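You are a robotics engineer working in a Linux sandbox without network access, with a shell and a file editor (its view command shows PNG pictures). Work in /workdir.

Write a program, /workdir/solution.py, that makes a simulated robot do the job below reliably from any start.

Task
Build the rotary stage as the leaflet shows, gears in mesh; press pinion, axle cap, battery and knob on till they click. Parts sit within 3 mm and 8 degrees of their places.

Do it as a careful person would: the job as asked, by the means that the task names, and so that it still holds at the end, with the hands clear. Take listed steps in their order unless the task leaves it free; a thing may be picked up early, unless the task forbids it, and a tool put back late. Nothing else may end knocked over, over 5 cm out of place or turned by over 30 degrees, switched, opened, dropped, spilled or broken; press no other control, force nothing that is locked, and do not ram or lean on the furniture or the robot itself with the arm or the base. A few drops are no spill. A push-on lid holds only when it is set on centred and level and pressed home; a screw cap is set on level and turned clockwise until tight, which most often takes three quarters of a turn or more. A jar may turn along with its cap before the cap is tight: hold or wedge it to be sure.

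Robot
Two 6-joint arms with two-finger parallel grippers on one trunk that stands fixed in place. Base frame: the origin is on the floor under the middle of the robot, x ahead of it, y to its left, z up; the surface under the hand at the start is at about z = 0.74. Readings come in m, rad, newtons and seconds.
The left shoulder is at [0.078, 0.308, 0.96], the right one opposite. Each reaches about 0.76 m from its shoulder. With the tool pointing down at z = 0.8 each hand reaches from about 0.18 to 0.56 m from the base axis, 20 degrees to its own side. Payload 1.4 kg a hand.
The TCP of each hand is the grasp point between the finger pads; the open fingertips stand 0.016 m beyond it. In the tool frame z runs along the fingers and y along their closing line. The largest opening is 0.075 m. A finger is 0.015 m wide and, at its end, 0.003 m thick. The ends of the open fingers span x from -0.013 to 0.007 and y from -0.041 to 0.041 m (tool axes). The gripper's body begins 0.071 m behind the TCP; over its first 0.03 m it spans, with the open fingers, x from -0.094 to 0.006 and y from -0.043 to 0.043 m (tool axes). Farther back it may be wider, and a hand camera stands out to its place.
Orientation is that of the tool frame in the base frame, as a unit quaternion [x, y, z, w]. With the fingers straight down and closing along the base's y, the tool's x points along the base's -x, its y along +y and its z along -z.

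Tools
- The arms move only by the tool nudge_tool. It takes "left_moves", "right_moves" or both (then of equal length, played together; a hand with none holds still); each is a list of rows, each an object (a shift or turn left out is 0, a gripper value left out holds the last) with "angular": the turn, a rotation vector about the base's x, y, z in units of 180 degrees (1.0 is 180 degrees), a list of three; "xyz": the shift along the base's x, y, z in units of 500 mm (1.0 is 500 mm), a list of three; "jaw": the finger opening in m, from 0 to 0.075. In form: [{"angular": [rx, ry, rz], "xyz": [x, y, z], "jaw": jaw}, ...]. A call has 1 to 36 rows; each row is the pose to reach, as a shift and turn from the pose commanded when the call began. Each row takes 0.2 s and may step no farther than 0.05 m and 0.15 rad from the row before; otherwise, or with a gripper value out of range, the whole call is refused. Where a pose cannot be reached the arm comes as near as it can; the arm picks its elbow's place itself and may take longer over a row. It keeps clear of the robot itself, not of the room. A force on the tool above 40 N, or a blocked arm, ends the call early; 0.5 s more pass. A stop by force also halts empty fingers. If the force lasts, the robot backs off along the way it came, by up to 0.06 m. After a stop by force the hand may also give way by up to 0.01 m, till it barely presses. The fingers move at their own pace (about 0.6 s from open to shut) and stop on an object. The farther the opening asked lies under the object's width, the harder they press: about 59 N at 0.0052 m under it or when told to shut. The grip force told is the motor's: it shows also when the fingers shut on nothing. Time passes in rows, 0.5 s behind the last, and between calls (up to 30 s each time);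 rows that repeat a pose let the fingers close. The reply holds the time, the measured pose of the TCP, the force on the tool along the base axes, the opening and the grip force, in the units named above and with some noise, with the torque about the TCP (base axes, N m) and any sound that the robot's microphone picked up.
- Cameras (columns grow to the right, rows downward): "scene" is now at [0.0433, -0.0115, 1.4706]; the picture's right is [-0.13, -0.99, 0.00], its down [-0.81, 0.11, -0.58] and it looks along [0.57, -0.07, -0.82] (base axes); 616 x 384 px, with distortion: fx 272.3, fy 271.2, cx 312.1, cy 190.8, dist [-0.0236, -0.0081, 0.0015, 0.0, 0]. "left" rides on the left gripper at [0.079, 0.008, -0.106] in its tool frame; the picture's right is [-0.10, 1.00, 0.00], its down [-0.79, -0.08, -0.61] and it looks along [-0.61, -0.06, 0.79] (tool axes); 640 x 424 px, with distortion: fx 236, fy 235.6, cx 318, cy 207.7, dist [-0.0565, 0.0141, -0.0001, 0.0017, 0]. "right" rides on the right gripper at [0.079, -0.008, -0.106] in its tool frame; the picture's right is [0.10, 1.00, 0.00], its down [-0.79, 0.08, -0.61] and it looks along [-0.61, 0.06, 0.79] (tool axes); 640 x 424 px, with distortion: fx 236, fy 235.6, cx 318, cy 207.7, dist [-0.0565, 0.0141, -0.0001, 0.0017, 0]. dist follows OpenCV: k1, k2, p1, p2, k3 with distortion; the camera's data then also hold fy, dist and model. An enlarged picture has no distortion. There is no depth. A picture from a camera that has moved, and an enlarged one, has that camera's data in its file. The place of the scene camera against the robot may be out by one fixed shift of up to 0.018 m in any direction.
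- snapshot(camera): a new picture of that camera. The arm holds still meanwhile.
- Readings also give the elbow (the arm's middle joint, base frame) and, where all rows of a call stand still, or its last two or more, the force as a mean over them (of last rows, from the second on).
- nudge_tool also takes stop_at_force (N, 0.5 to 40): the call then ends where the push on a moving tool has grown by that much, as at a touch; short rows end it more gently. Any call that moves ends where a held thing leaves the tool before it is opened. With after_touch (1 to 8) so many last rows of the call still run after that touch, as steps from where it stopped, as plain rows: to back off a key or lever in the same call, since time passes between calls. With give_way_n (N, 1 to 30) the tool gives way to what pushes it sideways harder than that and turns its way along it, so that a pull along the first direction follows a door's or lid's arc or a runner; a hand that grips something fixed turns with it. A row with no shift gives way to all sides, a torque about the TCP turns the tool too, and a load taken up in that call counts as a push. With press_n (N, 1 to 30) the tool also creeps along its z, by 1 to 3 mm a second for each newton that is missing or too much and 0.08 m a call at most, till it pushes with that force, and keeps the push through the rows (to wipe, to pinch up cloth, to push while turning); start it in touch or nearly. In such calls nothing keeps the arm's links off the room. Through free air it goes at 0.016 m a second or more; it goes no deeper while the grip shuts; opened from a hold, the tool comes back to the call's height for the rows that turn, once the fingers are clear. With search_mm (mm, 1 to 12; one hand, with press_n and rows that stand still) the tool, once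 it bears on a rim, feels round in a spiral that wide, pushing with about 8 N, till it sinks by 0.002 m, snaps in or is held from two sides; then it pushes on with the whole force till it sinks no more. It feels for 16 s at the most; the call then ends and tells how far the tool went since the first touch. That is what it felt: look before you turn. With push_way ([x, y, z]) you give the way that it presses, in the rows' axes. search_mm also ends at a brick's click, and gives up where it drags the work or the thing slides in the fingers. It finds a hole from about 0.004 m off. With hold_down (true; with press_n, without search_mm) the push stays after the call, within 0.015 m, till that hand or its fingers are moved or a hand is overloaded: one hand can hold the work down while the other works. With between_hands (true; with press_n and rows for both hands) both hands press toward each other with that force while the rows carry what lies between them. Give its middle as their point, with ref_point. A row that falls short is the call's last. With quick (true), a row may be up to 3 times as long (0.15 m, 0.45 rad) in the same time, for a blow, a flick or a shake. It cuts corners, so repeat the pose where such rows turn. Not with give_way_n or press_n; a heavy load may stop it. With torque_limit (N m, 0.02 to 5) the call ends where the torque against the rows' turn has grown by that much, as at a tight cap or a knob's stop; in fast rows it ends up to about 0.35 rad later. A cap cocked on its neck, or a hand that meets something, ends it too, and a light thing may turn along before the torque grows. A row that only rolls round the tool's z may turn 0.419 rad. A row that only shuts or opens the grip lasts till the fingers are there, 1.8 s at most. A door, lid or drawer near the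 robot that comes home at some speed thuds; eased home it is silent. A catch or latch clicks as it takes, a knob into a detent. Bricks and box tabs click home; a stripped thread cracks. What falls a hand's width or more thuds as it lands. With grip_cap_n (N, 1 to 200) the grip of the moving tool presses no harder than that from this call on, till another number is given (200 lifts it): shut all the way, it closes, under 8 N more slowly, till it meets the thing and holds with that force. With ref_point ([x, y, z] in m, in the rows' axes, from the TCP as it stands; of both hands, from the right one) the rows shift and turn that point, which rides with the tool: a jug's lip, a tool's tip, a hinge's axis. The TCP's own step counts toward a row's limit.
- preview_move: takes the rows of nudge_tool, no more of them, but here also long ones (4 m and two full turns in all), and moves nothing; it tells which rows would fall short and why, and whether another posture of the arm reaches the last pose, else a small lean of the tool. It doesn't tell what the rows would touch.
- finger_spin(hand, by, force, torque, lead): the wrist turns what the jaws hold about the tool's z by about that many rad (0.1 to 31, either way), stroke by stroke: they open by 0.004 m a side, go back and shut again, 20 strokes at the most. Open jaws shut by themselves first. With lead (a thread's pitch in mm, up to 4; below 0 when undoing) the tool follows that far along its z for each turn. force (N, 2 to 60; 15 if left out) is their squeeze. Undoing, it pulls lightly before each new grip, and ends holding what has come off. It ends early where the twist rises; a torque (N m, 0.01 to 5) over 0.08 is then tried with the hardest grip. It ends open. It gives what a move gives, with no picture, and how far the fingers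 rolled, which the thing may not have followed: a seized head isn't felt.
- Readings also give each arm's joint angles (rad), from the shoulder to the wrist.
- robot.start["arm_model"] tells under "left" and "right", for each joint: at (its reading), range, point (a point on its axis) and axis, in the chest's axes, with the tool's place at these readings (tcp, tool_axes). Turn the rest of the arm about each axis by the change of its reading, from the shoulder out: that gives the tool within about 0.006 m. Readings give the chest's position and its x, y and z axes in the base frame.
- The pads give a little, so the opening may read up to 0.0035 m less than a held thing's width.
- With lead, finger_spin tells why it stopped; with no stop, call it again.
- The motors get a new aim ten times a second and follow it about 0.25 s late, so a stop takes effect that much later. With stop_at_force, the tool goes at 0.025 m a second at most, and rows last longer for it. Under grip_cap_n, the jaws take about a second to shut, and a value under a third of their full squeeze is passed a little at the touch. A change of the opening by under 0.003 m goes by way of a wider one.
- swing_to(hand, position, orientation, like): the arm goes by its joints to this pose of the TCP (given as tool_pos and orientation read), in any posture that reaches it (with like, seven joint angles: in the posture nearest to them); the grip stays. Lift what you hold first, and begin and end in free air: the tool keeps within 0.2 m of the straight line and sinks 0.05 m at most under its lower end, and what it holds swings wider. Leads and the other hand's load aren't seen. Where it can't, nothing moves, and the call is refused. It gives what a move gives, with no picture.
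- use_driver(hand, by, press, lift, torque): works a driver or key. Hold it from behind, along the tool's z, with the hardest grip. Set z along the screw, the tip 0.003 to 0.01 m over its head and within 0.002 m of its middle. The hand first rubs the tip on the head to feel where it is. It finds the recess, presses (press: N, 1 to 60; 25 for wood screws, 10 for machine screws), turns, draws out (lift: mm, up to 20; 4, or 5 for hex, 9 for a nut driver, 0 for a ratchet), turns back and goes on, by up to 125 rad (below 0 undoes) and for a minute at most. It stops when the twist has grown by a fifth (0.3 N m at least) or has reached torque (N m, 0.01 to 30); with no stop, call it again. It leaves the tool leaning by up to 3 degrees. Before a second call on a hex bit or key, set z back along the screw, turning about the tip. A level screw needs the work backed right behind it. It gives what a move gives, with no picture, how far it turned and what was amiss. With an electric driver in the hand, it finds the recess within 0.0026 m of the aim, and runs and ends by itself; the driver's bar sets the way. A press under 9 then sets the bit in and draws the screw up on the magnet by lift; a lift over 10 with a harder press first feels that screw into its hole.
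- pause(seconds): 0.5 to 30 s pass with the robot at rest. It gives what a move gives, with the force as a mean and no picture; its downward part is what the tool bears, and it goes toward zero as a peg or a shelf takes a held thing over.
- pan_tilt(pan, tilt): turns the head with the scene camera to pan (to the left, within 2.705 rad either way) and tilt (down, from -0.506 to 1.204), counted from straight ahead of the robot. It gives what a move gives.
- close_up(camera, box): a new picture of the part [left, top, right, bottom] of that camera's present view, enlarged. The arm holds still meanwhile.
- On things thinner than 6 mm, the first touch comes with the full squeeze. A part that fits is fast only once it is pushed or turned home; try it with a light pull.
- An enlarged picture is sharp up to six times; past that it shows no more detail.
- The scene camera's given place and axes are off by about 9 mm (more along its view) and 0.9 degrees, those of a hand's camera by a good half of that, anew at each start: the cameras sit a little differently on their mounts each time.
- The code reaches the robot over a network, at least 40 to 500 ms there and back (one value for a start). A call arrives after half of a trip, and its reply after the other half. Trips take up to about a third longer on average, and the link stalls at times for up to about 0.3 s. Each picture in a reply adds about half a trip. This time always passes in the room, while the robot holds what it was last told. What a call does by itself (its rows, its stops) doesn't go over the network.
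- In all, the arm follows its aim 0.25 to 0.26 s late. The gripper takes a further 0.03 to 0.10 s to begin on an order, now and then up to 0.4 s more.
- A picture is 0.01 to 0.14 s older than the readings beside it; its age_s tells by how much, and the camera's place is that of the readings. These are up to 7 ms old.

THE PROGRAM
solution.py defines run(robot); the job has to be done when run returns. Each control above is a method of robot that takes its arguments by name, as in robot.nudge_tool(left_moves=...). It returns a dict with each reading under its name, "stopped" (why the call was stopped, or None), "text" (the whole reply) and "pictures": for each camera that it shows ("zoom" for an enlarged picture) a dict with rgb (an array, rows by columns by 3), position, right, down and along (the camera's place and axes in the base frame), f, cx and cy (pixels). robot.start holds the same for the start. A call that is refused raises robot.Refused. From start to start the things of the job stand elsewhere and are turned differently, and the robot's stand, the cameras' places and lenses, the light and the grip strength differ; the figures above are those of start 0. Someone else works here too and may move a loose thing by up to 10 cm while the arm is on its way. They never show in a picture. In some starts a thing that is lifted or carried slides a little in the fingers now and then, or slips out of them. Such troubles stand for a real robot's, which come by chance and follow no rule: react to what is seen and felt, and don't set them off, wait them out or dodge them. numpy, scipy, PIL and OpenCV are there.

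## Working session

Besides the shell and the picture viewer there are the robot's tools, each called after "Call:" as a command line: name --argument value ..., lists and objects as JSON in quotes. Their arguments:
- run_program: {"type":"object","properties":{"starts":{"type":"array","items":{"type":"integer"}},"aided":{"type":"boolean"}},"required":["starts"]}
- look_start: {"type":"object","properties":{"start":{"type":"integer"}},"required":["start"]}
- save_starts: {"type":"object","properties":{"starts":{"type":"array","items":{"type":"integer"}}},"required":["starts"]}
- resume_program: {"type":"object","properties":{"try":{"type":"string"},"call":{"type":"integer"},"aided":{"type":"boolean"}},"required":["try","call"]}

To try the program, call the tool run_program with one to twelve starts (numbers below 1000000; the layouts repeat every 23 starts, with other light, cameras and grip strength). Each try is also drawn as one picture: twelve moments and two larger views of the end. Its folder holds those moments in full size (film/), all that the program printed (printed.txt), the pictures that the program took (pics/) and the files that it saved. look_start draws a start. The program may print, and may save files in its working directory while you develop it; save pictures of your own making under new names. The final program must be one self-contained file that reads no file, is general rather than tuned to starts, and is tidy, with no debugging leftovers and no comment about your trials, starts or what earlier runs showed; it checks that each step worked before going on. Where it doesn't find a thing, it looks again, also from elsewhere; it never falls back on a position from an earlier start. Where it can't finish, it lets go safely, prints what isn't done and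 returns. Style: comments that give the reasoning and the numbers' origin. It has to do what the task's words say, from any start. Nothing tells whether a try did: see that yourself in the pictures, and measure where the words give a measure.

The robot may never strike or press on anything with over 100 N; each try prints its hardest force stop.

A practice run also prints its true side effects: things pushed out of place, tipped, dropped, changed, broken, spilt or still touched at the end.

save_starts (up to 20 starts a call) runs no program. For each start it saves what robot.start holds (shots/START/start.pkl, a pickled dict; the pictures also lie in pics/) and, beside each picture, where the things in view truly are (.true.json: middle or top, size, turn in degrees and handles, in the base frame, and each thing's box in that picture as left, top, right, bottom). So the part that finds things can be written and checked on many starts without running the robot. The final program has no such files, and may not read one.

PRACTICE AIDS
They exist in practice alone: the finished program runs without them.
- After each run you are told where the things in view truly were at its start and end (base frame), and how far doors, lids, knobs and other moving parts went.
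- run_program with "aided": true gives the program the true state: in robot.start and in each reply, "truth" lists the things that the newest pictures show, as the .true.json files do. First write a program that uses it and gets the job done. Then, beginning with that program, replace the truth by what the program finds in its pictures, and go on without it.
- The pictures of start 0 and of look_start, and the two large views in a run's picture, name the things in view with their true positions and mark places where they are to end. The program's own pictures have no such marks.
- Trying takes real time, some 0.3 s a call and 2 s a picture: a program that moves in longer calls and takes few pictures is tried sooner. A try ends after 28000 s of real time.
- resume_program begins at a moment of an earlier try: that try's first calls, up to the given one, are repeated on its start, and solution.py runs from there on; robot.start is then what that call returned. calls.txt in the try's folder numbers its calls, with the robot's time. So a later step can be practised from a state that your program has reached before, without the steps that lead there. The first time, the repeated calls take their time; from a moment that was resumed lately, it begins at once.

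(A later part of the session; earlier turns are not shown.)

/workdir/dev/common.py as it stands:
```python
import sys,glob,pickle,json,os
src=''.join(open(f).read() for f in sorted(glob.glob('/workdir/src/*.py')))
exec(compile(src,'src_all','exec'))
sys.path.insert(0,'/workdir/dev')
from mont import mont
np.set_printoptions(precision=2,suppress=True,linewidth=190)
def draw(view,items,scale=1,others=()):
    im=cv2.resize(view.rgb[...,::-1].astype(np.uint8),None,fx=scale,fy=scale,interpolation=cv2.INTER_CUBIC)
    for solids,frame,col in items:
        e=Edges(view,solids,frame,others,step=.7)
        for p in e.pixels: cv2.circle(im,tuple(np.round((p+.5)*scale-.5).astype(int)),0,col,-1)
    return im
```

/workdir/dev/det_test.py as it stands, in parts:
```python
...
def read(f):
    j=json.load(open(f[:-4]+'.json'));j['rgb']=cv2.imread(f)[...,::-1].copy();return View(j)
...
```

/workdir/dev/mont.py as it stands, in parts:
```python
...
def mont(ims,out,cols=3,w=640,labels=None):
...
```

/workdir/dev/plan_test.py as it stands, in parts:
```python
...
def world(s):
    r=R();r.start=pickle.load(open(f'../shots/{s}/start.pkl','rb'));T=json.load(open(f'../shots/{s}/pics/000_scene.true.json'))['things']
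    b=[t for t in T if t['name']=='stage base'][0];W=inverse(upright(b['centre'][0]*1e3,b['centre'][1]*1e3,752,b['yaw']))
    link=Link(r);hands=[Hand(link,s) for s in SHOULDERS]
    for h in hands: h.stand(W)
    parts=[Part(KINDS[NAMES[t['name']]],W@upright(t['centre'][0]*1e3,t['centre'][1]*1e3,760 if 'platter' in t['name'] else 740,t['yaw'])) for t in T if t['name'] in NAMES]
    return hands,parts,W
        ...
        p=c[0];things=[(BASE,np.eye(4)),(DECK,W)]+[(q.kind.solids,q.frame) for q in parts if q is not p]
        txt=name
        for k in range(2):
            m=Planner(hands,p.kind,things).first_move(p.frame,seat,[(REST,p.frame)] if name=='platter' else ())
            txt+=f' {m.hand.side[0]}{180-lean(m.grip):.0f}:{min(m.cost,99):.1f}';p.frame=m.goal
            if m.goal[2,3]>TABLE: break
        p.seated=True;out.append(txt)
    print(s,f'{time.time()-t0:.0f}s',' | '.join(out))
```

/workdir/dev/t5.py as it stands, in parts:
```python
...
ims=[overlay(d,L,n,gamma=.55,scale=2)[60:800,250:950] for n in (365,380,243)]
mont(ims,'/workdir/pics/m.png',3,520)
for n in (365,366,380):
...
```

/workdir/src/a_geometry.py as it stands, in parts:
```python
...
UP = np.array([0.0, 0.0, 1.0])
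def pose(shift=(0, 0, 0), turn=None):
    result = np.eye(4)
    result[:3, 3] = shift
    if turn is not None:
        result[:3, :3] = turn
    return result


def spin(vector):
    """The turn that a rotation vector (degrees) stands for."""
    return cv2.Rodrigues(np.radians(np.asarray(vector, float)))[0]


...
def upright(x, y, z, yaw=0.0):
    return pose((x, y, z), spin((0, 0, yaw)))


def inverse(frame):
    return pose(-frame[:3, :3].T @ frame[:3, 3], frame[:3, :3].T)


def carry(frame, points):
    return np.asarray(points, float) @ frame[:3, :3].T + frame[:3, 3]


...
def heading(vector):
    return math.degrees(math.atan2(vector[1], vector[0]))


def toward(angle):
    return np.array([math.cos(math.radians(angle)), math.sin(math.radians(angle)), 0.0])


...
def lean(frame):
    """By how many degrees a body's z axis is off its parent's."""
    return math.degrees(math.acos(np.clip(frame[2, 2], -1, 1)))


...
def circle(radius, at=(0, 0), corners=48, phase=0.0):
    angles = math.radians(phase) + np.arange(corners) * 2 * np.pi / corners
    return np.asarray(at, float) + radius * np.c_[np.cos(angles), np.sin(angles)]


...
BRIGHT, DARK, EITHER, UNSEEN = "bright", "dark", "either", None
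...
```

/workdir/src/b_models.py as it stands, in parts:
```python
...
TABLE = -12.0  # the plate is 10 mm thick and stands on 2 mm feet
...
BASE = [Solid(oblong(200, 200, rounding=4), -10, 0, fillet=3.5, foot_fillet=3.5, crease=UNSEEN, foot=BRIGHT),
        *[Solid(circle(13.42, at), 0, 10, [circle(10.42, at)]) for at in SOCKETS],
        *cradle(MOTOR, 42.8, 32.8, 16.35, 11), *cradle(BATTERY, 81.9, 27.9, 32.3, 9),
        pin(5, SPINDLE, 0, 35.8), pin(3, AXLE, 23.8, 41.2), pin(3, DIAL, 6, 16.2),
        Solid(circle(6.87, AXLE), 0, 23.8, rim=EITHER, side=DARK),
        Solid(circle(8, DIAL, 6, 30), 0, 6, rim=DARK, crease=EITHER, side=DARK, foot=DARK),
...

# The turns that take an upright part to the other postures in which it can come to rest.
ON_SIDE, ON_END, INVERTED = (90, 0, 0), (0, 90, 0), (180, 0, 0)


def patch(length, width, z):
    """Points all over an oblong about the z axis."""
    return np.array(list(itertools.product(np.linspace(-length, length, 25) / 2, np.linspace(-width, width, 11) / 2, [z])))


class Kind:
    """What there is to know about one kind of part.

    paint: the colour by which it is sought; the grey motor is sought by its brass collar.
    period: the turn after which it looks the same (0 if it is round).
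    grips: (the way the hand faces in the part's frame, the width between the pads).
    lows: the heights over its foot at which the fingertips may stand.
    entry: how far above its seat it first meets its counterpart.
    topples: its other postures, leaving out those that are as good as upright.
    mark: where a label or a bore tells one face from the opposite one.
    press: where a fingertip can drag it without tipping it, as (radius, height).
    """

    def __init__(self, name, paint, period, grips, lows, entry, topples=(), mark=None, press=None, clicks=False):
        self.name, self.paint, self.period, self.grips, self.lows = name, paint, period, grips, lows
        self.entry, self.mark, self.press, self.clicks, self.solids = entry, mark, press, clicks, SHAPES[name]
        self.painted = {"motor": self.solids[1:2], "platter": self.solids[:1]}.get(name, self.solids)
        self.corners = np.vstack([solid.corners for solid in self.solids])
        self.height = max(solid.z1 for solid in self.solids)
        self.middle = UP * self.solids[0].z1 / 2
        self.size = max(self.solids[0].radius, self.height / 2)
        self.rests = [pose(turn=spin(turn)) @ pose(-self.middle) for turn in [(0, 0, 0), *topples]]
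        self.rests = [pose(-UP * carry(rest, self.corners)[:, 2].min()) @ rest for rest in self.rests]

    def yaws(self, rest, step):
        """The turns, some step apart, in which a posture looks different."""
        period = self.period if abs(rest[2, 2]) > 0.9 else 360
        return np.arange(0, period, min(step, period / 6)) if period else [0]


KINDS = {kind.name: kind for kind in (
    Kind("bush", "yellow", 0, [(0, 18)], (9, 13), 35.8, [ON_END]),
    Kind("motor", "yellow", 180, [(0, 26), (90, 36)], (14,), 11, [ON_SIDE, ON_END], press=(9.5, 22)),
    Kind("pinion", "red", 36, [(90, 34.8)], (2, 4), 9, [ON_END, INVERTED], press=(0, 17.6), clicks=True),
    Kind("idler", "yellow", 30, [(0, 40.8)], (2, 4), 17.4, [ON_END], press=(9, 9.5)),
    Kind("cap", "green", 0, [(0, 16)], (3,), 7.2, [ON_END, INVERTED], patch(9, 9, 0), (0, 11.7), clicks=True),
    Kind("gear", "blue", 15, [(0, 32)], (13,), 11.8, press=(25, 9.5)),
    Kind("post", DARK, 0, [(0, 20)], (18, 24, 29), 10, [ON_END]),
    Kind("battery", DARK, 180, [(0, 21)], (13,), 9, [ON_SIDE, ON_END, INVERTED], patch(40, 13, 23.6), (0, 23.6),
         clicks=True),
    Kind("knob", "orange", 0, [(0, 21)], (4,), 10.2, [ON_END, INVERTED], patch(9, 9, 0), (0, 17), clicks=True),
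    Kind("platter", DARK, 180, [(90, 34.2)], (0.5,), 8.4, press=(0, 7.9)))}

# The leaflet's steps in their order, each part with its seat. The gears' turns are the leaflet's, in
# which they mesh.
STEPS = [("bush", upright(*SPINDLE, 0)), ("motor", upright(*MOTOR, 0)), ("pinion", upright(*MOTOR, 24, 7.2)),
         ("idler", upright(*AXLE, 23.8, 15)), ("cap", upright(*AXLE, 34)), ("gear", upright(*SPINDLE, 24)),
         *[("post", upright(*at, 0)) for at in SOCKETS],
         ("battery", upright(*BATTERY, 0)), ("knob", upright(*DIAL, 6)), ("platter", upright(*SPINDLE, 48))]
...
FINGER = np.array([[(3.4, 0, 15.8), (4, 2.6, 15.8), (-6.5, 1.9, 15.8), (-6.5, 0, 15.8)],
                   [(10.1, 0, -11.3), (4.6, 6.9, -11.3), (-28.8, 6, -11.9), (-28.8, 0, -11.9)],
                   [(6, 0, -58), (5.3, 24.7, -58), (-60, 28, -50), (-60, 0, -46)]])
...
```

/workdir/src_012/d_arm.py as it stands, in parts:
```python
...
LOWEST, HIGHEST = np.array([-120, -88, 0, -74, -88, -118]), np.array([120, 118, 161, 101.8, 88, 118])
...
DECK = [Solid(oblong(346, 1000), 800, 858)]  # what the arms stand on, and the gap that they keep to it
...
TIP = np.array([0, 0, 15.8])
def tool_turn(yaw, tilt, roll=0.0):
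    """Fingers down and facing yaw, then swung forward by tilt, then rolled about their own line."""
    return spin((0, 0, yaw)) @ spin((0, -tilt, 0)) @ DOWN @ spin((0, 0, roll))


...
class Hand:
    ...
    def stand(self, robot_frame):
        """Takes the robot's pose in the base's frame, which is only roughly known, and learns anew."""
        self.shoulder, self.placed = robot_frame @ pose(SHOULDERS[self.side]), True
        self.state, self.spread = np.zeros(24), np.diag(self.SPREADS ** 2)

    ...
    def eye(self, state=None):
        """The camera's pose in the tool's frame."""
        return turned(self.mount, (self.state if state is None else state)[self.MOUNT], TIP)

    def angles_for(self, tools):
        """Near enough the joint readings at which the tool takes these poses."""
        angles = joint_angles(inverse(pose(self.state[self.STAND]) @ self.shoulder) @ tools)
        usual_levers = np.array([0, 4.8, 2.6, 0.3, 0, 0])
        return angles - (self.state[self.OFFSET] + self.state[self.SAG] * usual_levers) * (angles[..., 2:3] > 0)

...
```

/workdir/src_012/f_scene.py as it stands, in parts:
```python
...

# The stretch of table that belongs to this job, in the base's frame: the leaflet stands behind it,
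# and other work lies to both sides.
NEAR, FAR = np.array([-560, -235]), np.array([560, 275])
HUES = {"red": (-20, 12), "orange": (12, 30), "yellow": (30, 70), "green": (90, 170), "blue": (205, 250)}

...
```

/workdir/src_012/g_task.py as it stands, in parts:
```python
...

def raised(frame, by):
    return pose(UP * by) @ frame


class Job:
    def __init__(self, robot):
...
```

```bash
cd /workdir && python3 - <<'E'
p='src/b_models.py';s=open(p).read()
s=s.replace('''    grips: (the way the hand faces in the part's frame, the width between the pads).''','''    grips: (the turn that takes the y axis to the pads' closing line, the width between the pads).''')
s=s.replace('''# The turns that take an upright part to the other postures in which it can come to rest.
ON_SIDE, ON_END, INVERTED = (90, 0, 0), (0, 90, 0), (180, 0, 0)
''','''UPRIGHT, ACROSS, ON_SIDE, ON_END, INVERTED = (0, 0, 0), (0, 0, 90), (90, 0, 0), (0, 90, 0), (180, 0, 0)
''')
s=s.replace("for turn in [(0, 0, 0), *topples]]","for turn in [UPRIGHT, *topples]]")
s=s.replace("topples: its other postures, leaving out those that are as good as upright.","topples: the turns to the other postures in which it can rest, but for those as good as upright.")
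old=s[s.index("KINDS = {"):s.index("# The leaflet's steps")]
new='''KINDS = {kind.name: kind for kind in (
    Kind("bush", "yellow", 0, [(UPRIGHT, 18)], (9, 13), 35.8, [ON_END]),
    Kind("motor", "yellow", 180, [(UPRIGHT, 26), (ACROSS, 36)], (14,), 11, [ON_SIDE, ON_END], press=(9.5, 22)),
    Kind("pinion", "red", 36, [(ACROSS, 34.8)], (2, 4), 9, [ON_END, INVERTED], press=(0, 17.6), clicks=True),
    Kind("idler", "yellow", 30, [(UPRIGHT, 40.8)], (2, 4), 17.4, [ON_END], press=(9, 9.5)),
    Kind("cap", "green", 0, [(UPRIGHT, 16)], (3,), 7.2, [ON_END, INVERTED], patch(9, 9, 0), (0, 11.7), clicks=True),
    Kind("gear", "blue", 15, [(UPRIGHT, 32)], (13,), 11.8, press=(25, 9.5)),
    Kind("post", DARK, 0, [(UPRIGHT, 20)], (18, 24, 29), 10, [ON_END]),
    Kind("battery", DARK, 180, [(UPRIGHT, 21), (ON_SIDE, 23.6)], (13,), 9, [ON_SIDE, ON_END, INVERTED],
         patch(40, 13, 23.6), (0, 23.6), clicks=True),
    Kind("knob", "orange", 0, [(UPRIGHT, 21)], (4,), 10.2, [ON_END, INVERTED], patch(9, 9, 0), (0, 17), clicks=True),
    Kind("platter", DARK, 180, [(ACROSS, 34.2)], (0.5,), 8.4, press=(0, 7.9)))}

'''
s=s.replace(old,new)
s=s.replace('''        self.rests = [pose(turn=spin(turn))''','''        self.skin = np.vstack([np.linspace(self.corners[k - 1], self.corners[k], 8 if period == 180 else 1)
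                               for k in range(len(self.corners))])
        self.rests = [pose(turn=spin(turn))''') if False else s
open(p,'w').write(s)
E
cat > src/e_plan.py <<'E'


# ---------------------------------------------------------------- choosing hand and grip

# The stretch of table that belongs to this job, in the base's frame: the table ends before it, the
# leaflet stands behind it, and other work lies to both sides.
NEAR, FAR = np.array([-560, -235]), np.array([560, 275])

TILTS = (-20, -10, 0, 10, 20, 27, 33, 38, 42, 46, 50, 54, 58)
PICK_ROOM, RELEASE_ROOM = 14, 6  # how much wider than the part the fingers stand (mm)

# A cost of 1 stands for a posture that is a little awkward. A new grip or a drag is worth a few of those.
DETOUR, DRAG, IMPOSSIBLE = 2.0, 3.5, 1e3


def gripper_points(opening):
    """Points on the outside of fingers, body and camera in the tool's frame, some 5 mm apart below."""
    rings = np.vstack([np.linspace(FINGER[0], FINGER[1], 7), np.linspace(FINGER[1], FINGER[2], 7)[1:]])
    skin = np.vstack([np.linspace(rings[:, k], rings[:, k + 1], count, endpoint=False).reshape(-1, 3)
                      for k, count in enumerate((2, 5, 2))] + [rings[:, 3]]) + (0, opening / 2, 0)
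    body = [(x, y, z) for y in np.linspace(-50, 50, 9) for x, z in
            [(8, -104), (8, -83), *[(x, -62) for x in np.linspace(-94, 8, 8)]]]
    case = np.array([(62, -119), (96, -93), (110, -111), (76, -137)])  # 42 x 42 x 23 mm, behind the lens
    camera = [(x, y, z) for y in (-21, -7, 7, 21) for k in range(3) for x, z in np.linspace(case[k], case[k + 1], 4)]
    stalk = np.linspace((8, 0, -102), (62, 0, -102), 6)
    return np.vstack([skin, skin * (1, -1, 1), body, camera, stalk])


class Relief:
    """The heights of the things on a 1 mm grid, grown sideways by each of the margins."""

    MARGINS, CORNER, SIZE = (1, 2, 4, 6, 9), np.array([-750, -550]), np.array([1500, 950])

    def __init__(self, things):
        # The leaflet's easel leans back from a line 250 mm behind the middle of the base.
        x, y = np.meshgrid(*(start + np.arange(count) for start, count in zip(self.CORNER, self.SIZE)))
        heights = np.maximum(TABLE, np.where(np.abs(x) < 250, 1.5 * (y - 250), TABLE)).astype(np.float32)
        blocks = []
        for solids, frame in things:
            for solid in solids:
                corners = carry(frame, solid.corners)
                outline = corners[:solid.count] if lean(frame) < 3 else corners[ConvexHull(corners[:, :2]).vertices]
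                blocks.append((corners[:, 2].max(), np.round(outline[:, :2] - self.CORNER).astype(np.int32)))
        for top, outline in sorted(blocks, key=lambda block: block[0]):
            cv2.fillPoly(heights, [outline], float(top))
        self.grown = [cv2.dilate(heights, cv2.getStructuringElement(cv2.MORPH_ELLIPSE, (2 * margin + 1,) * 2)).ravel()
                      for margin in self.MARGINS]

    def cells(self, points):
        cells = np.clip(np.round(points[..., :2] - self.CORNER).astype(int), 0, self.SIZE - 1)
        return cells[..., 1] * self.SIZE[0] + cells[..., 0]

    def bare(self, outline):
        """Whether the table is bare within an outline and for 9 mm around it."""
        rim = np.linspace(outline, np.roll(outline, 1, 0), 8).reshape(-1, outline.shape[1])
        points = np.linspace(rim.mean(0), rim, 4)
        return self.grown[-1][self.cells(points)].max() <= TABLE and points[..., 1].min() > NEAR[1] + 25

    def clearance(self, tools, opening):
        """The least gap (mm) at each tool pose. Fingertips may come right down on what is below them."""
        local = gripper_points(opening)
        points = (local @ tools[:, :3, :3].transpose(0, 2, 1) + tools[:, None, :3, 3]).astype(np.float32)
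        cells, ease = self.cells(points), np.where(local[:, 2] > -5, 30, 1)
        gaps = [np.minimum(margin, (points[..., 2] - grown[cells] + 0.5) * ease)
                for margin, grown in zip(self.MARGINS, self.grown)]
        return np.max(gaps, 0).min(1)


def upright_grip(tilt, low, flat):
    """The tool's pose in a part's frame with the lowest corner of the fingertips at height low.

    The part's axis runs through the middle of upright pads, and ever nearer to that corner the more
    they lean, so that the pads bear on it as far down as they can. On flat sides the whole
    overlap bears, so there leaning pads reach on past the axis.
    """
    turn = tool_turn(0, tilt)
    ahead = flat * max(0, tilt) / 8 - math.copysign(5 - abs(tilt) / 12, tilt)
    return pose((ahead, 0, low) - turn @ FINGER[0, 0 if tilt >= 0 else 3], turn)


class Move:
    """One hand taking a part to a goal. grip is the tool's pose in the part's frame; a drag has no width."""

    def __init__(self, cost, hand=None, grip=None, width=0, goal=None):
        self.cost, self.hand, self.grip, self.width, self.goal = cost, hand, grip, width, goal


class Stop:
    """A pose for a part, with the cost of each grip there and the cost of the way on to the seat."""

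    def __init__(self, frame, costs, onward):
        self.frame, self.costs, self.onward = frame, costs, onward
        self.least = costs.min(2)  # a grip's twins are all one to the part


class Planner:
    """Finds the easiest way to its seat for one part, with either hand, among the things given."""

    def __init__(self, hands, part, things, failed):
        self.hands, self.kind, self.frame, self.failed = hands, part.kind, part.frame, failed
        self.relief, self.toppled, kind = Relief(things), lean(part.frame) > 45, part.kind
        grips = [(pose(turn=spin(turn)) @ upright_grip(tilt, low, kind.period == 180), width, 0.05 * rank)
                 for turn, width in kind.grips if turn != ON_SIDE for tilt in TILTS for rank, low in enumerate(kind.lows)]
        self.for_seat = len(grips)
        if self.toppled:
            # The hand can lean from -40 to 54 degrees over the table, which just turns a part by a quarter.
            grips += [(pose(kind.middle, spin(turn) @ tool_turn(0, tilt + quarter)) @ pose((1.5, 0, 2 - TIP[2])), width, 0.3)
                      for turn, width in kind.grips for tilt in (0, 20, 38, 50, 54) for quarter in range(0, 360, 90)]
        self.twins = np.array([upright(0, 0, 0, yaw) for yaw in range(0, 360, kind.period or 10)])
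        grips, self.widths, self.dislike = (np.array(column) for column in zip(*grips))
        self.grips = self.twins @ grips[:, None]

    def effort(self, hand, tools, openings):
        """How awkward each tool pose is, from the arm's posture and the room around the hand."""
        # Nearly upright fingers bear best on a part and give the camera its best view.
        down = -tools[..., 2, 2]
        cost = np.where(down < 0.5, IMPOSSIBLE, (np.degrees(np.arccos(np.clip(down, -1, 1))) / 55) ** 2)
        for rise, least_bend in ((0, 13), (35, 8)):
            # A nearly straight elbow has little reach to spare, and turns small errors into large ones.
            angles = hand.angles_for(raised(tools, rise))
            bend, slack = angles[..., 2], np.delete(np.minimum(angles - LOWEST, HIGHEST - angles), 2, -1).min(-1)
            cost += np.where((bend < least_bend) | (bend > 150) | (slack < 3), IMPOSSIBLE,
                             (np.maximum(0, 45 - bend) / 17) ** 3 / 2 + (np.maximum(0, 14 - slack) / 8) ** 2 / 2)
        for opening in np.unique(openings):
            chosen = (cost < IMPOSSIBLE) & (openings == opening)
            if chosen.any():
                gap = self.relief.clearance(tools[chosen], opening)
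                cost[chosen] += np.where(gap < 1, IMPOSSIBLE, ((9 - gap) / 4) ** 2)
        for tool in (tool for other, tool in self.failed if other is hand):
            # Where a hand has failed, it had better come in turned by 25 degrees or more.
            near = np.linalg.norm(tools[..., :2, 3] - tool[:2, 3], axis=-1) < 45
            cost += 2 * near * np.exp(-np.square(tools[..., :3, :3] - tool[:3, :3]).sum((-1, -2)) / 0.25)
        return cost

    def stop(self, frame, room=PICK_ROOM, onward=IMPOSSIBLE):
        tools = frame @ self.grips
        extra = self.dislike[:, None] + (tools[..., 2, 1] / 0.2) ** 2  # the pads should close on the level
        return Stop(frame, np.array([self.effort(hand, tools, self.widths[:, None] + room) + extra for hand in self.hands]), onward)

    def best(self, start, stops):
        """The move from start to one of the stops that costs least with all that follows it."""
        total = np.array([start.least + stop.least + stop.onward for stop in stops])
        index, side, grip = np.unravel_index(total.argmin(), total.shape)
        first, second = start.costs[side, grip].argmin(), stops[index].costs[side, grip].argmin()
        goal = stops[index].frame @ self.twins[second] @ inverse(self.twins[first])
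        return Move(total.min(), self.hands[side], self.grips[grip, first], self.widths[grip], goal)

    def halts(self):
        """Poses on bare table near the base in which the part can be gripped anew."""
        shoulders, kind, spots = np.array([hand.shoulder[:2, 3] for hand in self.hands]), self.kind, []
        for spot in sorted(itertools.product(range(-225, 226, 15), range(-180, 166, 15)),
                           key=lambda spot: np.linalg.norm(shoulders - spot, axis=1).max()):
            if all(math.dist(spot, other) > 55 for other in spots) and self.relief.bare(circle(kind.size + 14, spot, 12)):
                spots.append(spot)
        rests = kind.rests if self.toppled else kind.rests[:1]
        return [upright(*spot, TABLE, yaw) @ rest for spot in spots[:6 if self.toppled else 16] for rest in rests
                for yaw in (kind.yaws(rest, 30) if kind.period == 180 or 45 < lean(rest) < 135 else [0])]

    def drags(self, hand, stops):
        """Yields the ways in which shut fingertips can draw the part over the table toward a shoulder.

        Rolled on its side, the hand reaches 35 mm farther. The platter must stay on its block.
        """
        (radius, height), outward = self.kind.press, heading(self.frame[:3, 3] - hand.shoulder[:3, 3])
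        point, tips = self.frame[:3, 3] + height * UP - radius * toward(outward), np.vstack([FINGER[0], FINGER[0] * (1, -1, 1)])
        turns = [tool_turn(outward + yaw, tilt, roll) for yaw in (0, 25, -25) for tilt in (35, 42, 48, 54)
                 for roll in (0, 90, -90, 105, -105)]
        tools = np.array([pose(point - turn @ tips.mean(0) - UP * ((tips - tips.mean(0)) @ turn[2]).min(), turn) for turn in turns])
        outline, shut = carry(self.frame, self.kind.corners[:self.kind.solids[0].count]), np.zeros(1)
        for way in (0, 25, -25, 50, -50):
            costs = self.effort(hand, tools, shut)
            for length in range(20, 41 if self.kind.name == "platter" else 261, 20):
                shift = pose(-length * toward(outward + way))
                costs = np.maximum(costs, self.effort(hand, shift @ tools, shut))
                if costs.min() >= IMPOSSIBLE or not self.relief.bare(carry(shift, outline)):
                    break
                onward = self.best(self.stop(shift @ self.frame), stops).cost
                yield Move(DRAG + costs.min() + length / 150 + onward, hand,
                           inverse(self.frame) @ tools[costs.argmin()], 0, shift @ self.frame)

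    def first_move(self, seat):
        """The move to the seat or, where that is awkward, one after which the rest is easier."""
        start, stops = self.stop(self.frame), [self.stop(seat, RELEASE_ROOM, 0)]
        stops[0].least[:, self.for_seat:] = IMPOSSIBLE
        move, placing = self.best(start, stops), stops[0].least.min()
        if move.cost > start.least.min() + placing + DETOUR or move.cost > placing + DRAG:
            stops += [self.stop(halt) for halt in self.halts()]
            for _ in range(3 if self.toppled else 1):
                for stop in stops[1:]:
                    stop.onward = self.best(stop, stops).cost + DETOUR
            move = self.best(start, stops)
        if move.cost > placing + DRAG and self.kind.press and lean(self.frame) < 3:
            move = min([move, *(drag for hand in self.hands for drag in self.drags(hand, stops))], key=lambda move: move.cost)
        return move
E
python3 - <<'E'
p='/workdir/src/a_geometry.py';s=open(p).read()
s=s.replace('''def inverse(frame):''','''def raised(frame, by):
    return pose(UP * by) @ frame


def inverse(frame):''')
open(p,'w').write(s)
p='/workdir/src/g_task.py';s=open(p).read()
s=s.replace('''def raised(frame, by):
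    return pose(UP * by) @ frame


''','')
open(p,'w').write(s)
p='/workdir/src/f_scene.py';s=open(p).read()
s=s.replace('''# The stretch of table that belongs to this job, in the base's frame: the leaflet stands behind it,
# and other work lies to both sides.
NEAR, FAR = np.array([-560, -235]), np.array([560, 275])
''','')
open(p,'w').write(s)
p='/workdir/dev/plan_test.py';s=open(p).read()
old=s[s.index("        txt=name"):s.index("        p.seated=True")]
new='''        txt=name
        for k in range(3):
            m=Planner(hands,p,things,[]).first_move(seat)
            if m.cost>=IMPOSSIBLE: txt+=' XXX';p.frame=seat;break
            t=p.frame@m.grip;e=m.hand.angles_for(t)[2];e2=m.hand.angles_for(m.goal@m.grip)[2]
            txt+=f' {m.hand.side[0]}{180-lean(m.grip):.0f}:{min(m.cost,99):.1f}'+(f'(e{e:.0f},{e2:.0f})' if min(e,e2)<28 else '')+('' if m.width else f'DRAG{np.linalg.norm(m.goal[:3,3]-p.frame[:3,3]):.0f}');p.frame=m.goal
            if m.width and m.goal[2,3]>TABLE+1: break
'''
s=s.replace(old,new).replace("p.seated=True;out.append(txt)","p.seated=True\n        if k or m.cost>2.5: out.append(txt)")
open(p,'w').write(s)
E
cd dev; (python3 plan_test.py 0 1 2 3 4 5 6 7 8 9 10 11 > /tmp/a.txt 2>&1 &) ; python3 plan_test.py 12 13 14 15 16 17 18 19 20 21 22; sleep 5; cat /tmp/a.txt
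```

```text
12 2s idler r46:2.7 | gear r48:5.7DRAG140 r27:0.5
13 2s pinion r50:3.9
14 1s 
15 2s battery l35:4.4DRAG40 l10:0.2
16 2s idler l42:4.2(e22,78)
17 1s 
18 1s platter l54:2.6
19 1s 
20 1s 
21 3s pinion l54:13.7DRAG80 l46:7.2(e24,56) | gear r42:5.5DRAG100 r33:0.7 | battery r35:4.7DRAG40 r27:0.5
22 1s 
0 2s platter l54:6.8DRAG40 l54:2.0
1 1s 
2 2s battery r35:4.7DRAG120 r0:0.0
3 2s battery r35:5.6DRAG240 r0:0.1
4 1s 
5 2s battery r42:5.8DRAG160 r27:0.5
6 1s 
7 1s 
8 2s motor l27:3.9 l27:0.5
9 1s 
10 1s platter XXX
11 1s 
```

```bash
cd /workdir && sed -i 's|length / 150|length / 80|' src/e_plan.py && cd dev && cat > t7.py <<'E'
from plan_test import *
ims=[]
for s in (10,21,0,12):
    hands,parts,W=world(s)
    R_=Relief([(BASE,np.eye(4)),(DECK,W)]+[(q.kind.solids,q.frame) for q in parts])
    h=R_.grown[0].reshape(R_.SIZE[::-1]);im=cv2.applyColorMap(np.clip((h+12)*4,0,255).astype(np.uint8),cv2.COLORMAP_VIRIDIS)
    for hd in hands:
        c=tuple((hd.shoulder[:2,3]-R_.CORNER).astype(int).tolist());cv2.circle(im,c,9,(0,0,255),-1)
        for r in (600,700): cv2.circle(im,c,r,(200,200,200),1)
    im=np.ascontiguousarray(im[::-1])
    for q in parts: cv2.putText(im,q.kind.name,(int(q.frame[0,3]+750)+12,int(400-q.frame[1,3])),0,.8,(255,255,255),2)
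    cv2.putText(im,str(s),(10,50),0,2,(255,255,255),3);ims.append(im)
mont(ims,'/workdir/pics/m.png',2,750)
hands,parts,W=world(10);p=[q for q in parts if q.kind.name=='platter'][0]
things=[(BASE,np.eye(4)),(DECK,W)]+[(KINDS[n].solids,f) for n,f in STEPS[:-1]]
P=Planner(hands,p,things,[]);print(p.frame[:3,3],heading(p.frame[:3,0]),[h.shoulder[:3,3] for h in hands])
seat=P.stop(STEPS[-1][1],6,0);print(seat.least.round(1))
for hd in hands:
    o=heading(p.frame[:3,3]-hd.shoulder[:3,3])
    for L in (0,20,40,60,80):
        f=pose(-L*toward(o))@p.frame;print(hd.side,o,L,P.stop(f).least.min(1).round(1),hd.angles_for(f@P.grips[-3:])[...,2].round().ravel())
E
python3 t7.py
```

```text
[-253.85   45.96    8.  ] 9.000000000000002 [array([  40.31, -637.1 ,  208.  ]), array([ 464.57, -212.84,  208.  ])]
[[2000.1 2000.  2000.  2000.  2000.1 2000.2 2000.4    4.7    0.9    0.7    0.8    1.     1.1]
 [   0.1    0.2    0.7    2.5    0.2    0.2    0.4    0.5    0.6    0.7    0.8    1.     1.1]]
left 113.2987328477775 0 [2000. 2000.] [0. 0. 0. 0. 0. 0.]
left 113.2987328477775 20 [2000. 2000.] [0. 0. 0. 0. 0. 0.]
left 113.2987328477775 40 [1002.9 2000. ] [ 0.  0.  5.  0. 24.  0.]
left 113.2987328477775 60 [   1.4 2000. ] [20.  0. 32.  0. 40.  0.]
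left 113.2987328477775 80 [   0.9 2000. ] [38.  0. 46.  0. 52.  0.]
right 160.18914292922543 0 [2000. 2000.] [0. 0. 0. 0. 0. 0.]
right 160.18914292922543 20 [2000. 2000.] [0. 0. 0. 0. 0. 0.]
right 160.18914292922543 40 [2000. 2000.] [0. 0. 0. 0. 0. 0.]
right 160.18914292922543 60 [1002.4 2000. ] [0. 0. 0. 0. 0. 0.]
right 160.18914292922543 80 [   2. 2000.] [0. 0. 0. 0. 0. 0.]
```

View /workdir/pics/m.png

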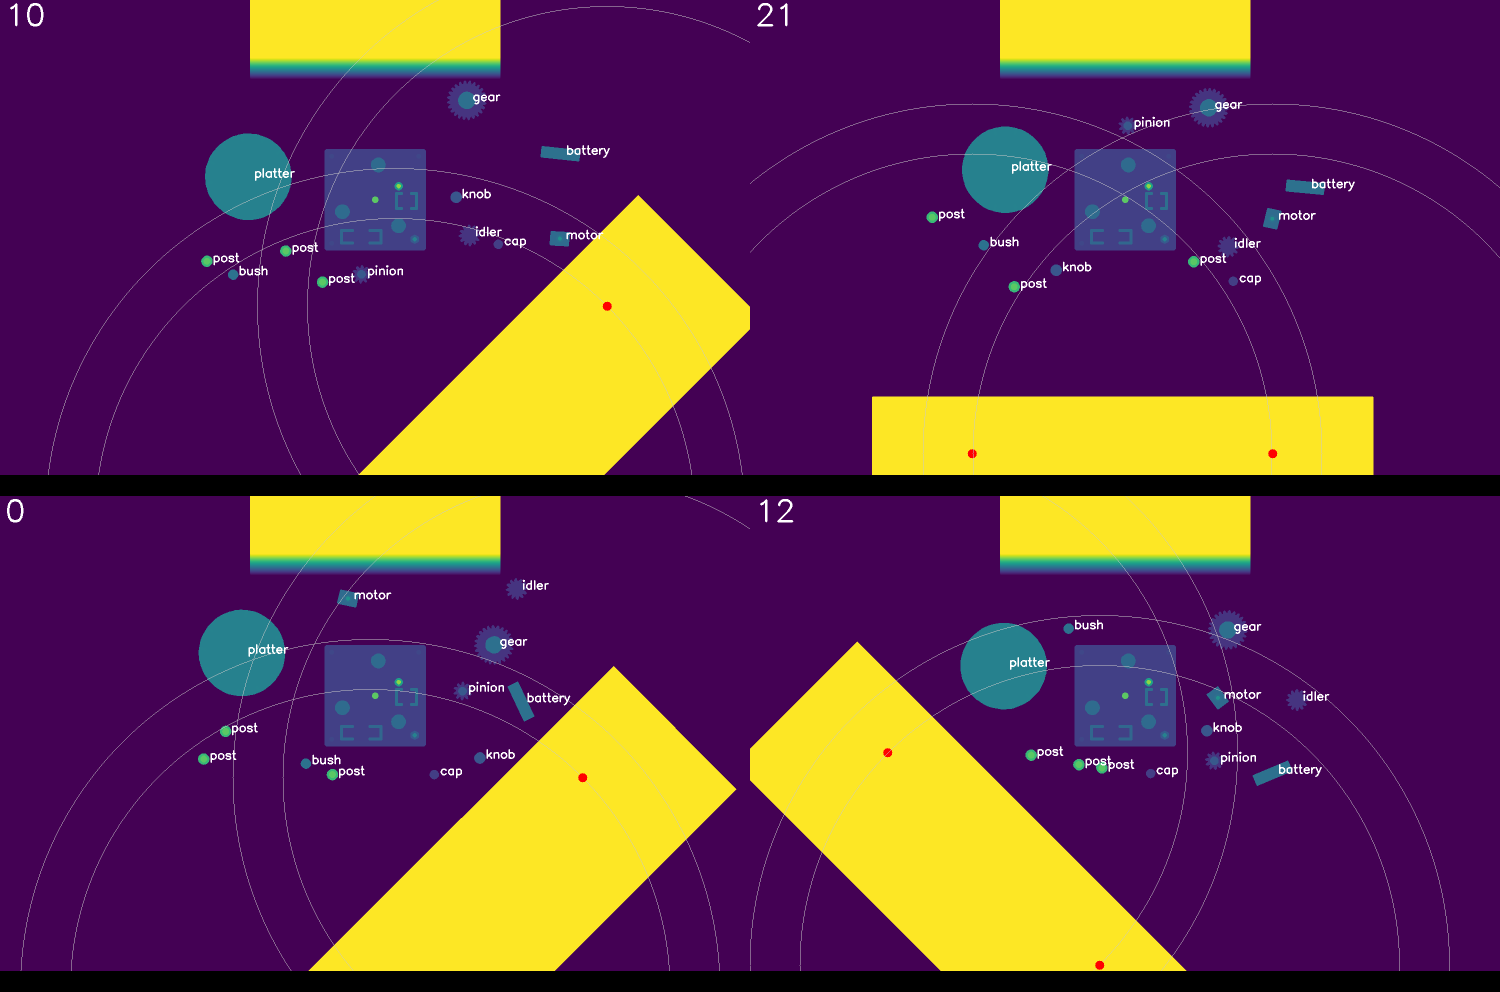

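```bash
cd /workdir && python3 - <<'E'
p='src/b_models.py';s=open(p).read()
s=s.replace('''    lows: the heights over its foot at which the fingertips may stand.
''','''    holds: (the fingertips' height over its foot, how far they reach past its axis when leaning most).
''')
s=s.replace("grips, lows, entry","grips, holds, entry").replace("self.grips, self.lows = name, paint, period, grips, lows","self.grips, self.holds = name, paint, period, grips, holds")
old=s[s.index("KINDS = {"):s.index("# The leaflet's steps")]
new='''KINDS = {kind.name: kind for kind in (
    Kind("bush", "yellow", 0, [(UPRIGHT, 18)], [(9, 0), (13, 0)], 35.8, [ON_END]),
    Kind("motor", "yellow", 180, [(UPRIGHT, 26), (ACROSS, 36)], [(14, 7)], 11, [ON_SIDE, ON_END], press=(9.5, 22)),
    Kind("pinion", "red", 36, [(ACROSS, 34.8)], [(2, 2), (4, 2)], 9, [ON_END, INVERTED], press=(0, 17.6), clicks=True),
    Kind("idler", "yellow", 30, [(UPRIGHT, 40.8)], [(2, 2), (4, 2)], 17.4, [ON_END], press=(9, 9.5)),
    Kind("cap", "green", 0, [(UPRIGHT, 16)], [(3, 0)], 7.2, [ON_END, INVERTED], patch(9, 9, 0), (0, 11.7), clicks=True),
    Kind("gear", "blue", 15, [(UPRIGHT, 32)], [(13, 0)], 11.8, press=(25, 9.5)),
    Kind("post", DARK, 0, [(UPRIGHT, 20)], [(18, 0), (24, 0), (29, 0)], 10, [ON_END]),
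    Kind("battery", DARK, 180, [(UPRIGHT, 21), (ON_SIDE, 23.6)], [(13, 7)], 9, [ON_SIDE, ON_END, INVERTED],
         patch(40, 13, 23.6), (0, 23.6), clicks=True),
    Kind("knob", "orange", 0, [(UPRIGHT, 21)], [(4, 0)], 10.2, [ON_END, INVERTED], patch(9, 9, 0), (0, 17), clicks=True),
    Kind("platter", DARK, 180, [(ACROSS, 34.2)], [(0.5, 7), (2.5, -1)], 8.4, press=(0, 7.9)))}

'''
s=s.replace(old,new);open(p,'w').write(s)
p='src/e_plan.py';s=open(p).read()
s=s.replace("50, 54, 58)","50, 53, 56)").replace("(0, 20, 38, 50, 54)","(0, 20, 38, 50, 53)").replace("from -40 to 54 degrees","from -40 to 53 degrees")
s=s.replace("def upright_grip(tilt, low, flat):","def upright_grip(tilt, low, past):")
s=s.replace('''    they lean, so that the pads bear on it as far down as they can. On flat sides the whole
    overlap bears, so there leaning pads reach on past the axis.
''','''    they lean, so that the pads bear on it as far down as they can. On flat sides the whole
    overlap bears, so there leaning pads had better reach on past the axis.
''')
s=s.replace("ahead = flat * max(0, tilt) / 8 -","ahead = past * max(0, tilt) / max(TILTS) -")
s=s.replace('''upright_grip(tilt, low, kind.period == 180), width, 0.05 * rank)
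                 for turn, width in kind.grips if turn != ON_SIDE for tilt in TILTS for rank, low in enumerate(kind.lows)]''','''upright_grip(tilt, *hold), width, 0.1 * rank)
                 for turn, width in kind.grips if turn != ON_SIDE for tilt in TILTS for rank, hold in enumerate(kind.holds)]''')
s=s.replace("for way in (0, 25, -25, 50, -50):","for way in (0, 25, -25, 50, -50, 70, -70):")
open(p,'w').write(s)
E
cd dev; python3 plan_test.py 0 10 21 12 13 16 18 3 5
```

```text
0 2s platter l54:7.1DRAG40 l53:2.0
10 1s platter XXX
21 3s pinion r48:13.8(e27,41)DRAG100 r48:6.2DRAG60 r42:1.2 | gear r53:5.8(e21,60) | battery r35:4.9DRAG40 r27:0.5
12 2s idler r46:3.0 | gear r48:6.4DRAG80 r42:1.2
13 2s pinion r50:4.2
16 2s idler l42:4.8(e21,77)
18 1s idler r46:2.7 | post r50:2.6
3 2s battery r35:6.1DRAG40 r46:1.7
5 1s battery r42:6.7DRAG140 r33:0.7
```

```bash
cd /workdir; ls; ls src src_012 dev; wc -l src/*.py; cat dev/build.sh; cat dev/tail0.py
```

```text
__pycache__
dev
pics
runs
shots
solution.py
src
src_012
start0
dev:
an6.py
an6b.pkl
an6b.py
an6c.py
an6d.py
build.sh
bundle.py
calbase.py
calbase2.py
calfing.py
calfing2.py
calfing3.py
calfing4.py
calparts.py
calparts2.py
common.py
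det_test.py
far.py
fric.py
kin.py
kin0.py
lib0.py
mkset.py
mont.py
plan_test.py
plot.py
show.py
surveys.pkl
t1.py
t2.py
t3.py
t4.py
t5.py
t6.py
t7.py
tail0.py
tail1.py
tail2.py
tail3.py
tri0.py

src:
a_geometry.py
b_models.py
c_vision.py
d_arm.py
e_plan.py
f_scene.py
g_task.py

src_012:
a_geometry.py
b_models.py
c_vision.py
d_arm.py
e_plan.py
f_scene.py
g_task.py
  219 src/a_geometry.py
  152 src/b_models.py
  166 src/c_vision.py
  325 src/d_arm.py
  194 src/e_plan.py
  184 src/f_scene.py
  366 src/g_task.py
 1606 total
#!/bin/bash
# usage: build.sh tailfile...   (dev build)
cd /workdir; cat src/*.py dev/tail0.py "$@" > solution.py; python3 -m py_compile solution.py && wc -l solution.py


# ---- development only
import pickle, traceback, time
np.set_printoptions(precision=1, suppress=True, linewidth=200)
NAMES={'roller post':'post','brass bush':'bush','gear motor':'motor','yellow idler gear':'idler','blue drive gear':'gear','stage platter':'platter','red pinion':'pinion','axle cap':'cap','stage battery':'battery','speed knob':'knob'}
DEV=dict(n=0,log=[],truth={},notes=open('notes.txt','w'),W=None,reply=None)
def note(*a):
    if a!=('',): print(f"[{DEV['n']}]",*a,file=DEV['notes'],flush=True)
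def extra(r):
    keys=('t:','left_','right_','chest','head pan','left joints','right joints','stops so far','truth')
    return ' / '.join(l for l in r['text'].split('\n') if l and not l.startswith(keys))[:200]
def true_of(name,at):
    c=[t for t in DEV.get('seen',[]) if NAMES.get(t['name'])==name]
    if c and DEV['W'] is not None:
        return min(c,key=lambda t:np.linalg.norm(carry(DEV['W'],1e3*np.array(t['centre']))-at))
def truth_note(job,part,now):
    t=true_of(part.kind.name,now[:3,3])
    if t:
        p=carry(DEV['W'],1e3*np.array(t['centre']));p[2]=1e3*t['foot_top_z'][0]-752+9*(part.kind.name=='platter')
        note('      truth-est',p-now[:3,3],'tilt',t['tilt'],'yaw',round(wrap(t['yaw']+heading(DEV['W'][:3,0])),1))
def survey_note(job):
    now=[(p.kind.name,p.frame) for p in job.parts if not p.seated];old=DEV.get('old')
    for n,f in now:
        if old is None or min([np.linalg.norm(f[:3,3]-g[:3,3]) for m,g in old if m==n],default=99)>8: note('  survey',n,f[:3,3],'yaw',round(heading(f[:3,0])),'lean',round(lean(f)))
    DEV['old']=now;dump()
class Spy:
    def __init__(s,robot): s.robot=robot;s.start=robot.start;s.Refused=robot.Refused;DEV['log'].append(('start',{},s.slim(robot.start)))
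    def slim(s,r): return {k:({c:{a:b for a,b in p.items() if a!='rgb'} for c,p in v.items()} if k=='pictures' else v) for k,v in r.items() if k!='text'}
    def __getattr__(s,name):
        def call(**k):
            if DEV['n']>DEV.get('cap',800): raise RuntimeError('call cap')
            r=getattr(s.robot,name)(**k);DEV['n']+=1;DEV['log'].append((name,k,s.slim(r)))
            if r.get('pictures') and 'truth' in r: DEV['seen']=r['truth']
            if r.get('heard') or r.get('stopped') or any('out of reach' in key for key in r): note('   !!',name,extra(r))
            return r
        return call
def spy(robot):
    for t in robot.start.get('truth',[]):
        if t['name']=='stage base': DEV['W']=inverse(upright(t['centre'][0]*1e3,t['centre'][1]*1e3,752,t['yaw']))
    return Spy(robot)
_fit=Fit.__init__
def _keep(self,views,solids,prior,weights,pivot,reaches,others=(),begin=None,step=1.5):
    _fit(self,views,solids,prior,weights,pivot,reaches,others,begin,step)
    if hasattr(self,'marks'):
        DEV.setdefault('fits',[]).append(dict(n=getattr(views[0],'n',DEV['n']),frame=self.frame,prior=prior,share=self.share,found=self.found,pts=carry(self.frame,self.marks[:,:3]).astype(np.float32),good=self.good,kind=next((k for k,v in SHAPES.items() if v is solids),'base' if solids is BASE else 'other')))
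Fit.__init__=_keep
_view=View.__init__
def _v(self,p):
    for v in DEV.get('live',[]): DEV['cams'][v.n]=v.camera
    _view(self,p);self.n=DEV['n'];DEV['live']=DEV.get('live',[])[-4:]+[self];DEV.setdefault('cams',{})[self.n]=self.camera
View.__init__=_v
def dump(): pickle.dump(dict(log=DEV['log'],fits=DEV.get('fits',[]),cams={**DEV.get('cams',{}),**{v.n:v.camera for v in DEV.get('live',[])}},W=DEV['W']),open('log.pkl','wb'))
_run=run
def run(robot):
    try: _run(robot)
    except Exception:
        note(traceback.format_exc());print(traceback.format_exc()[-600:])
    dump()
```

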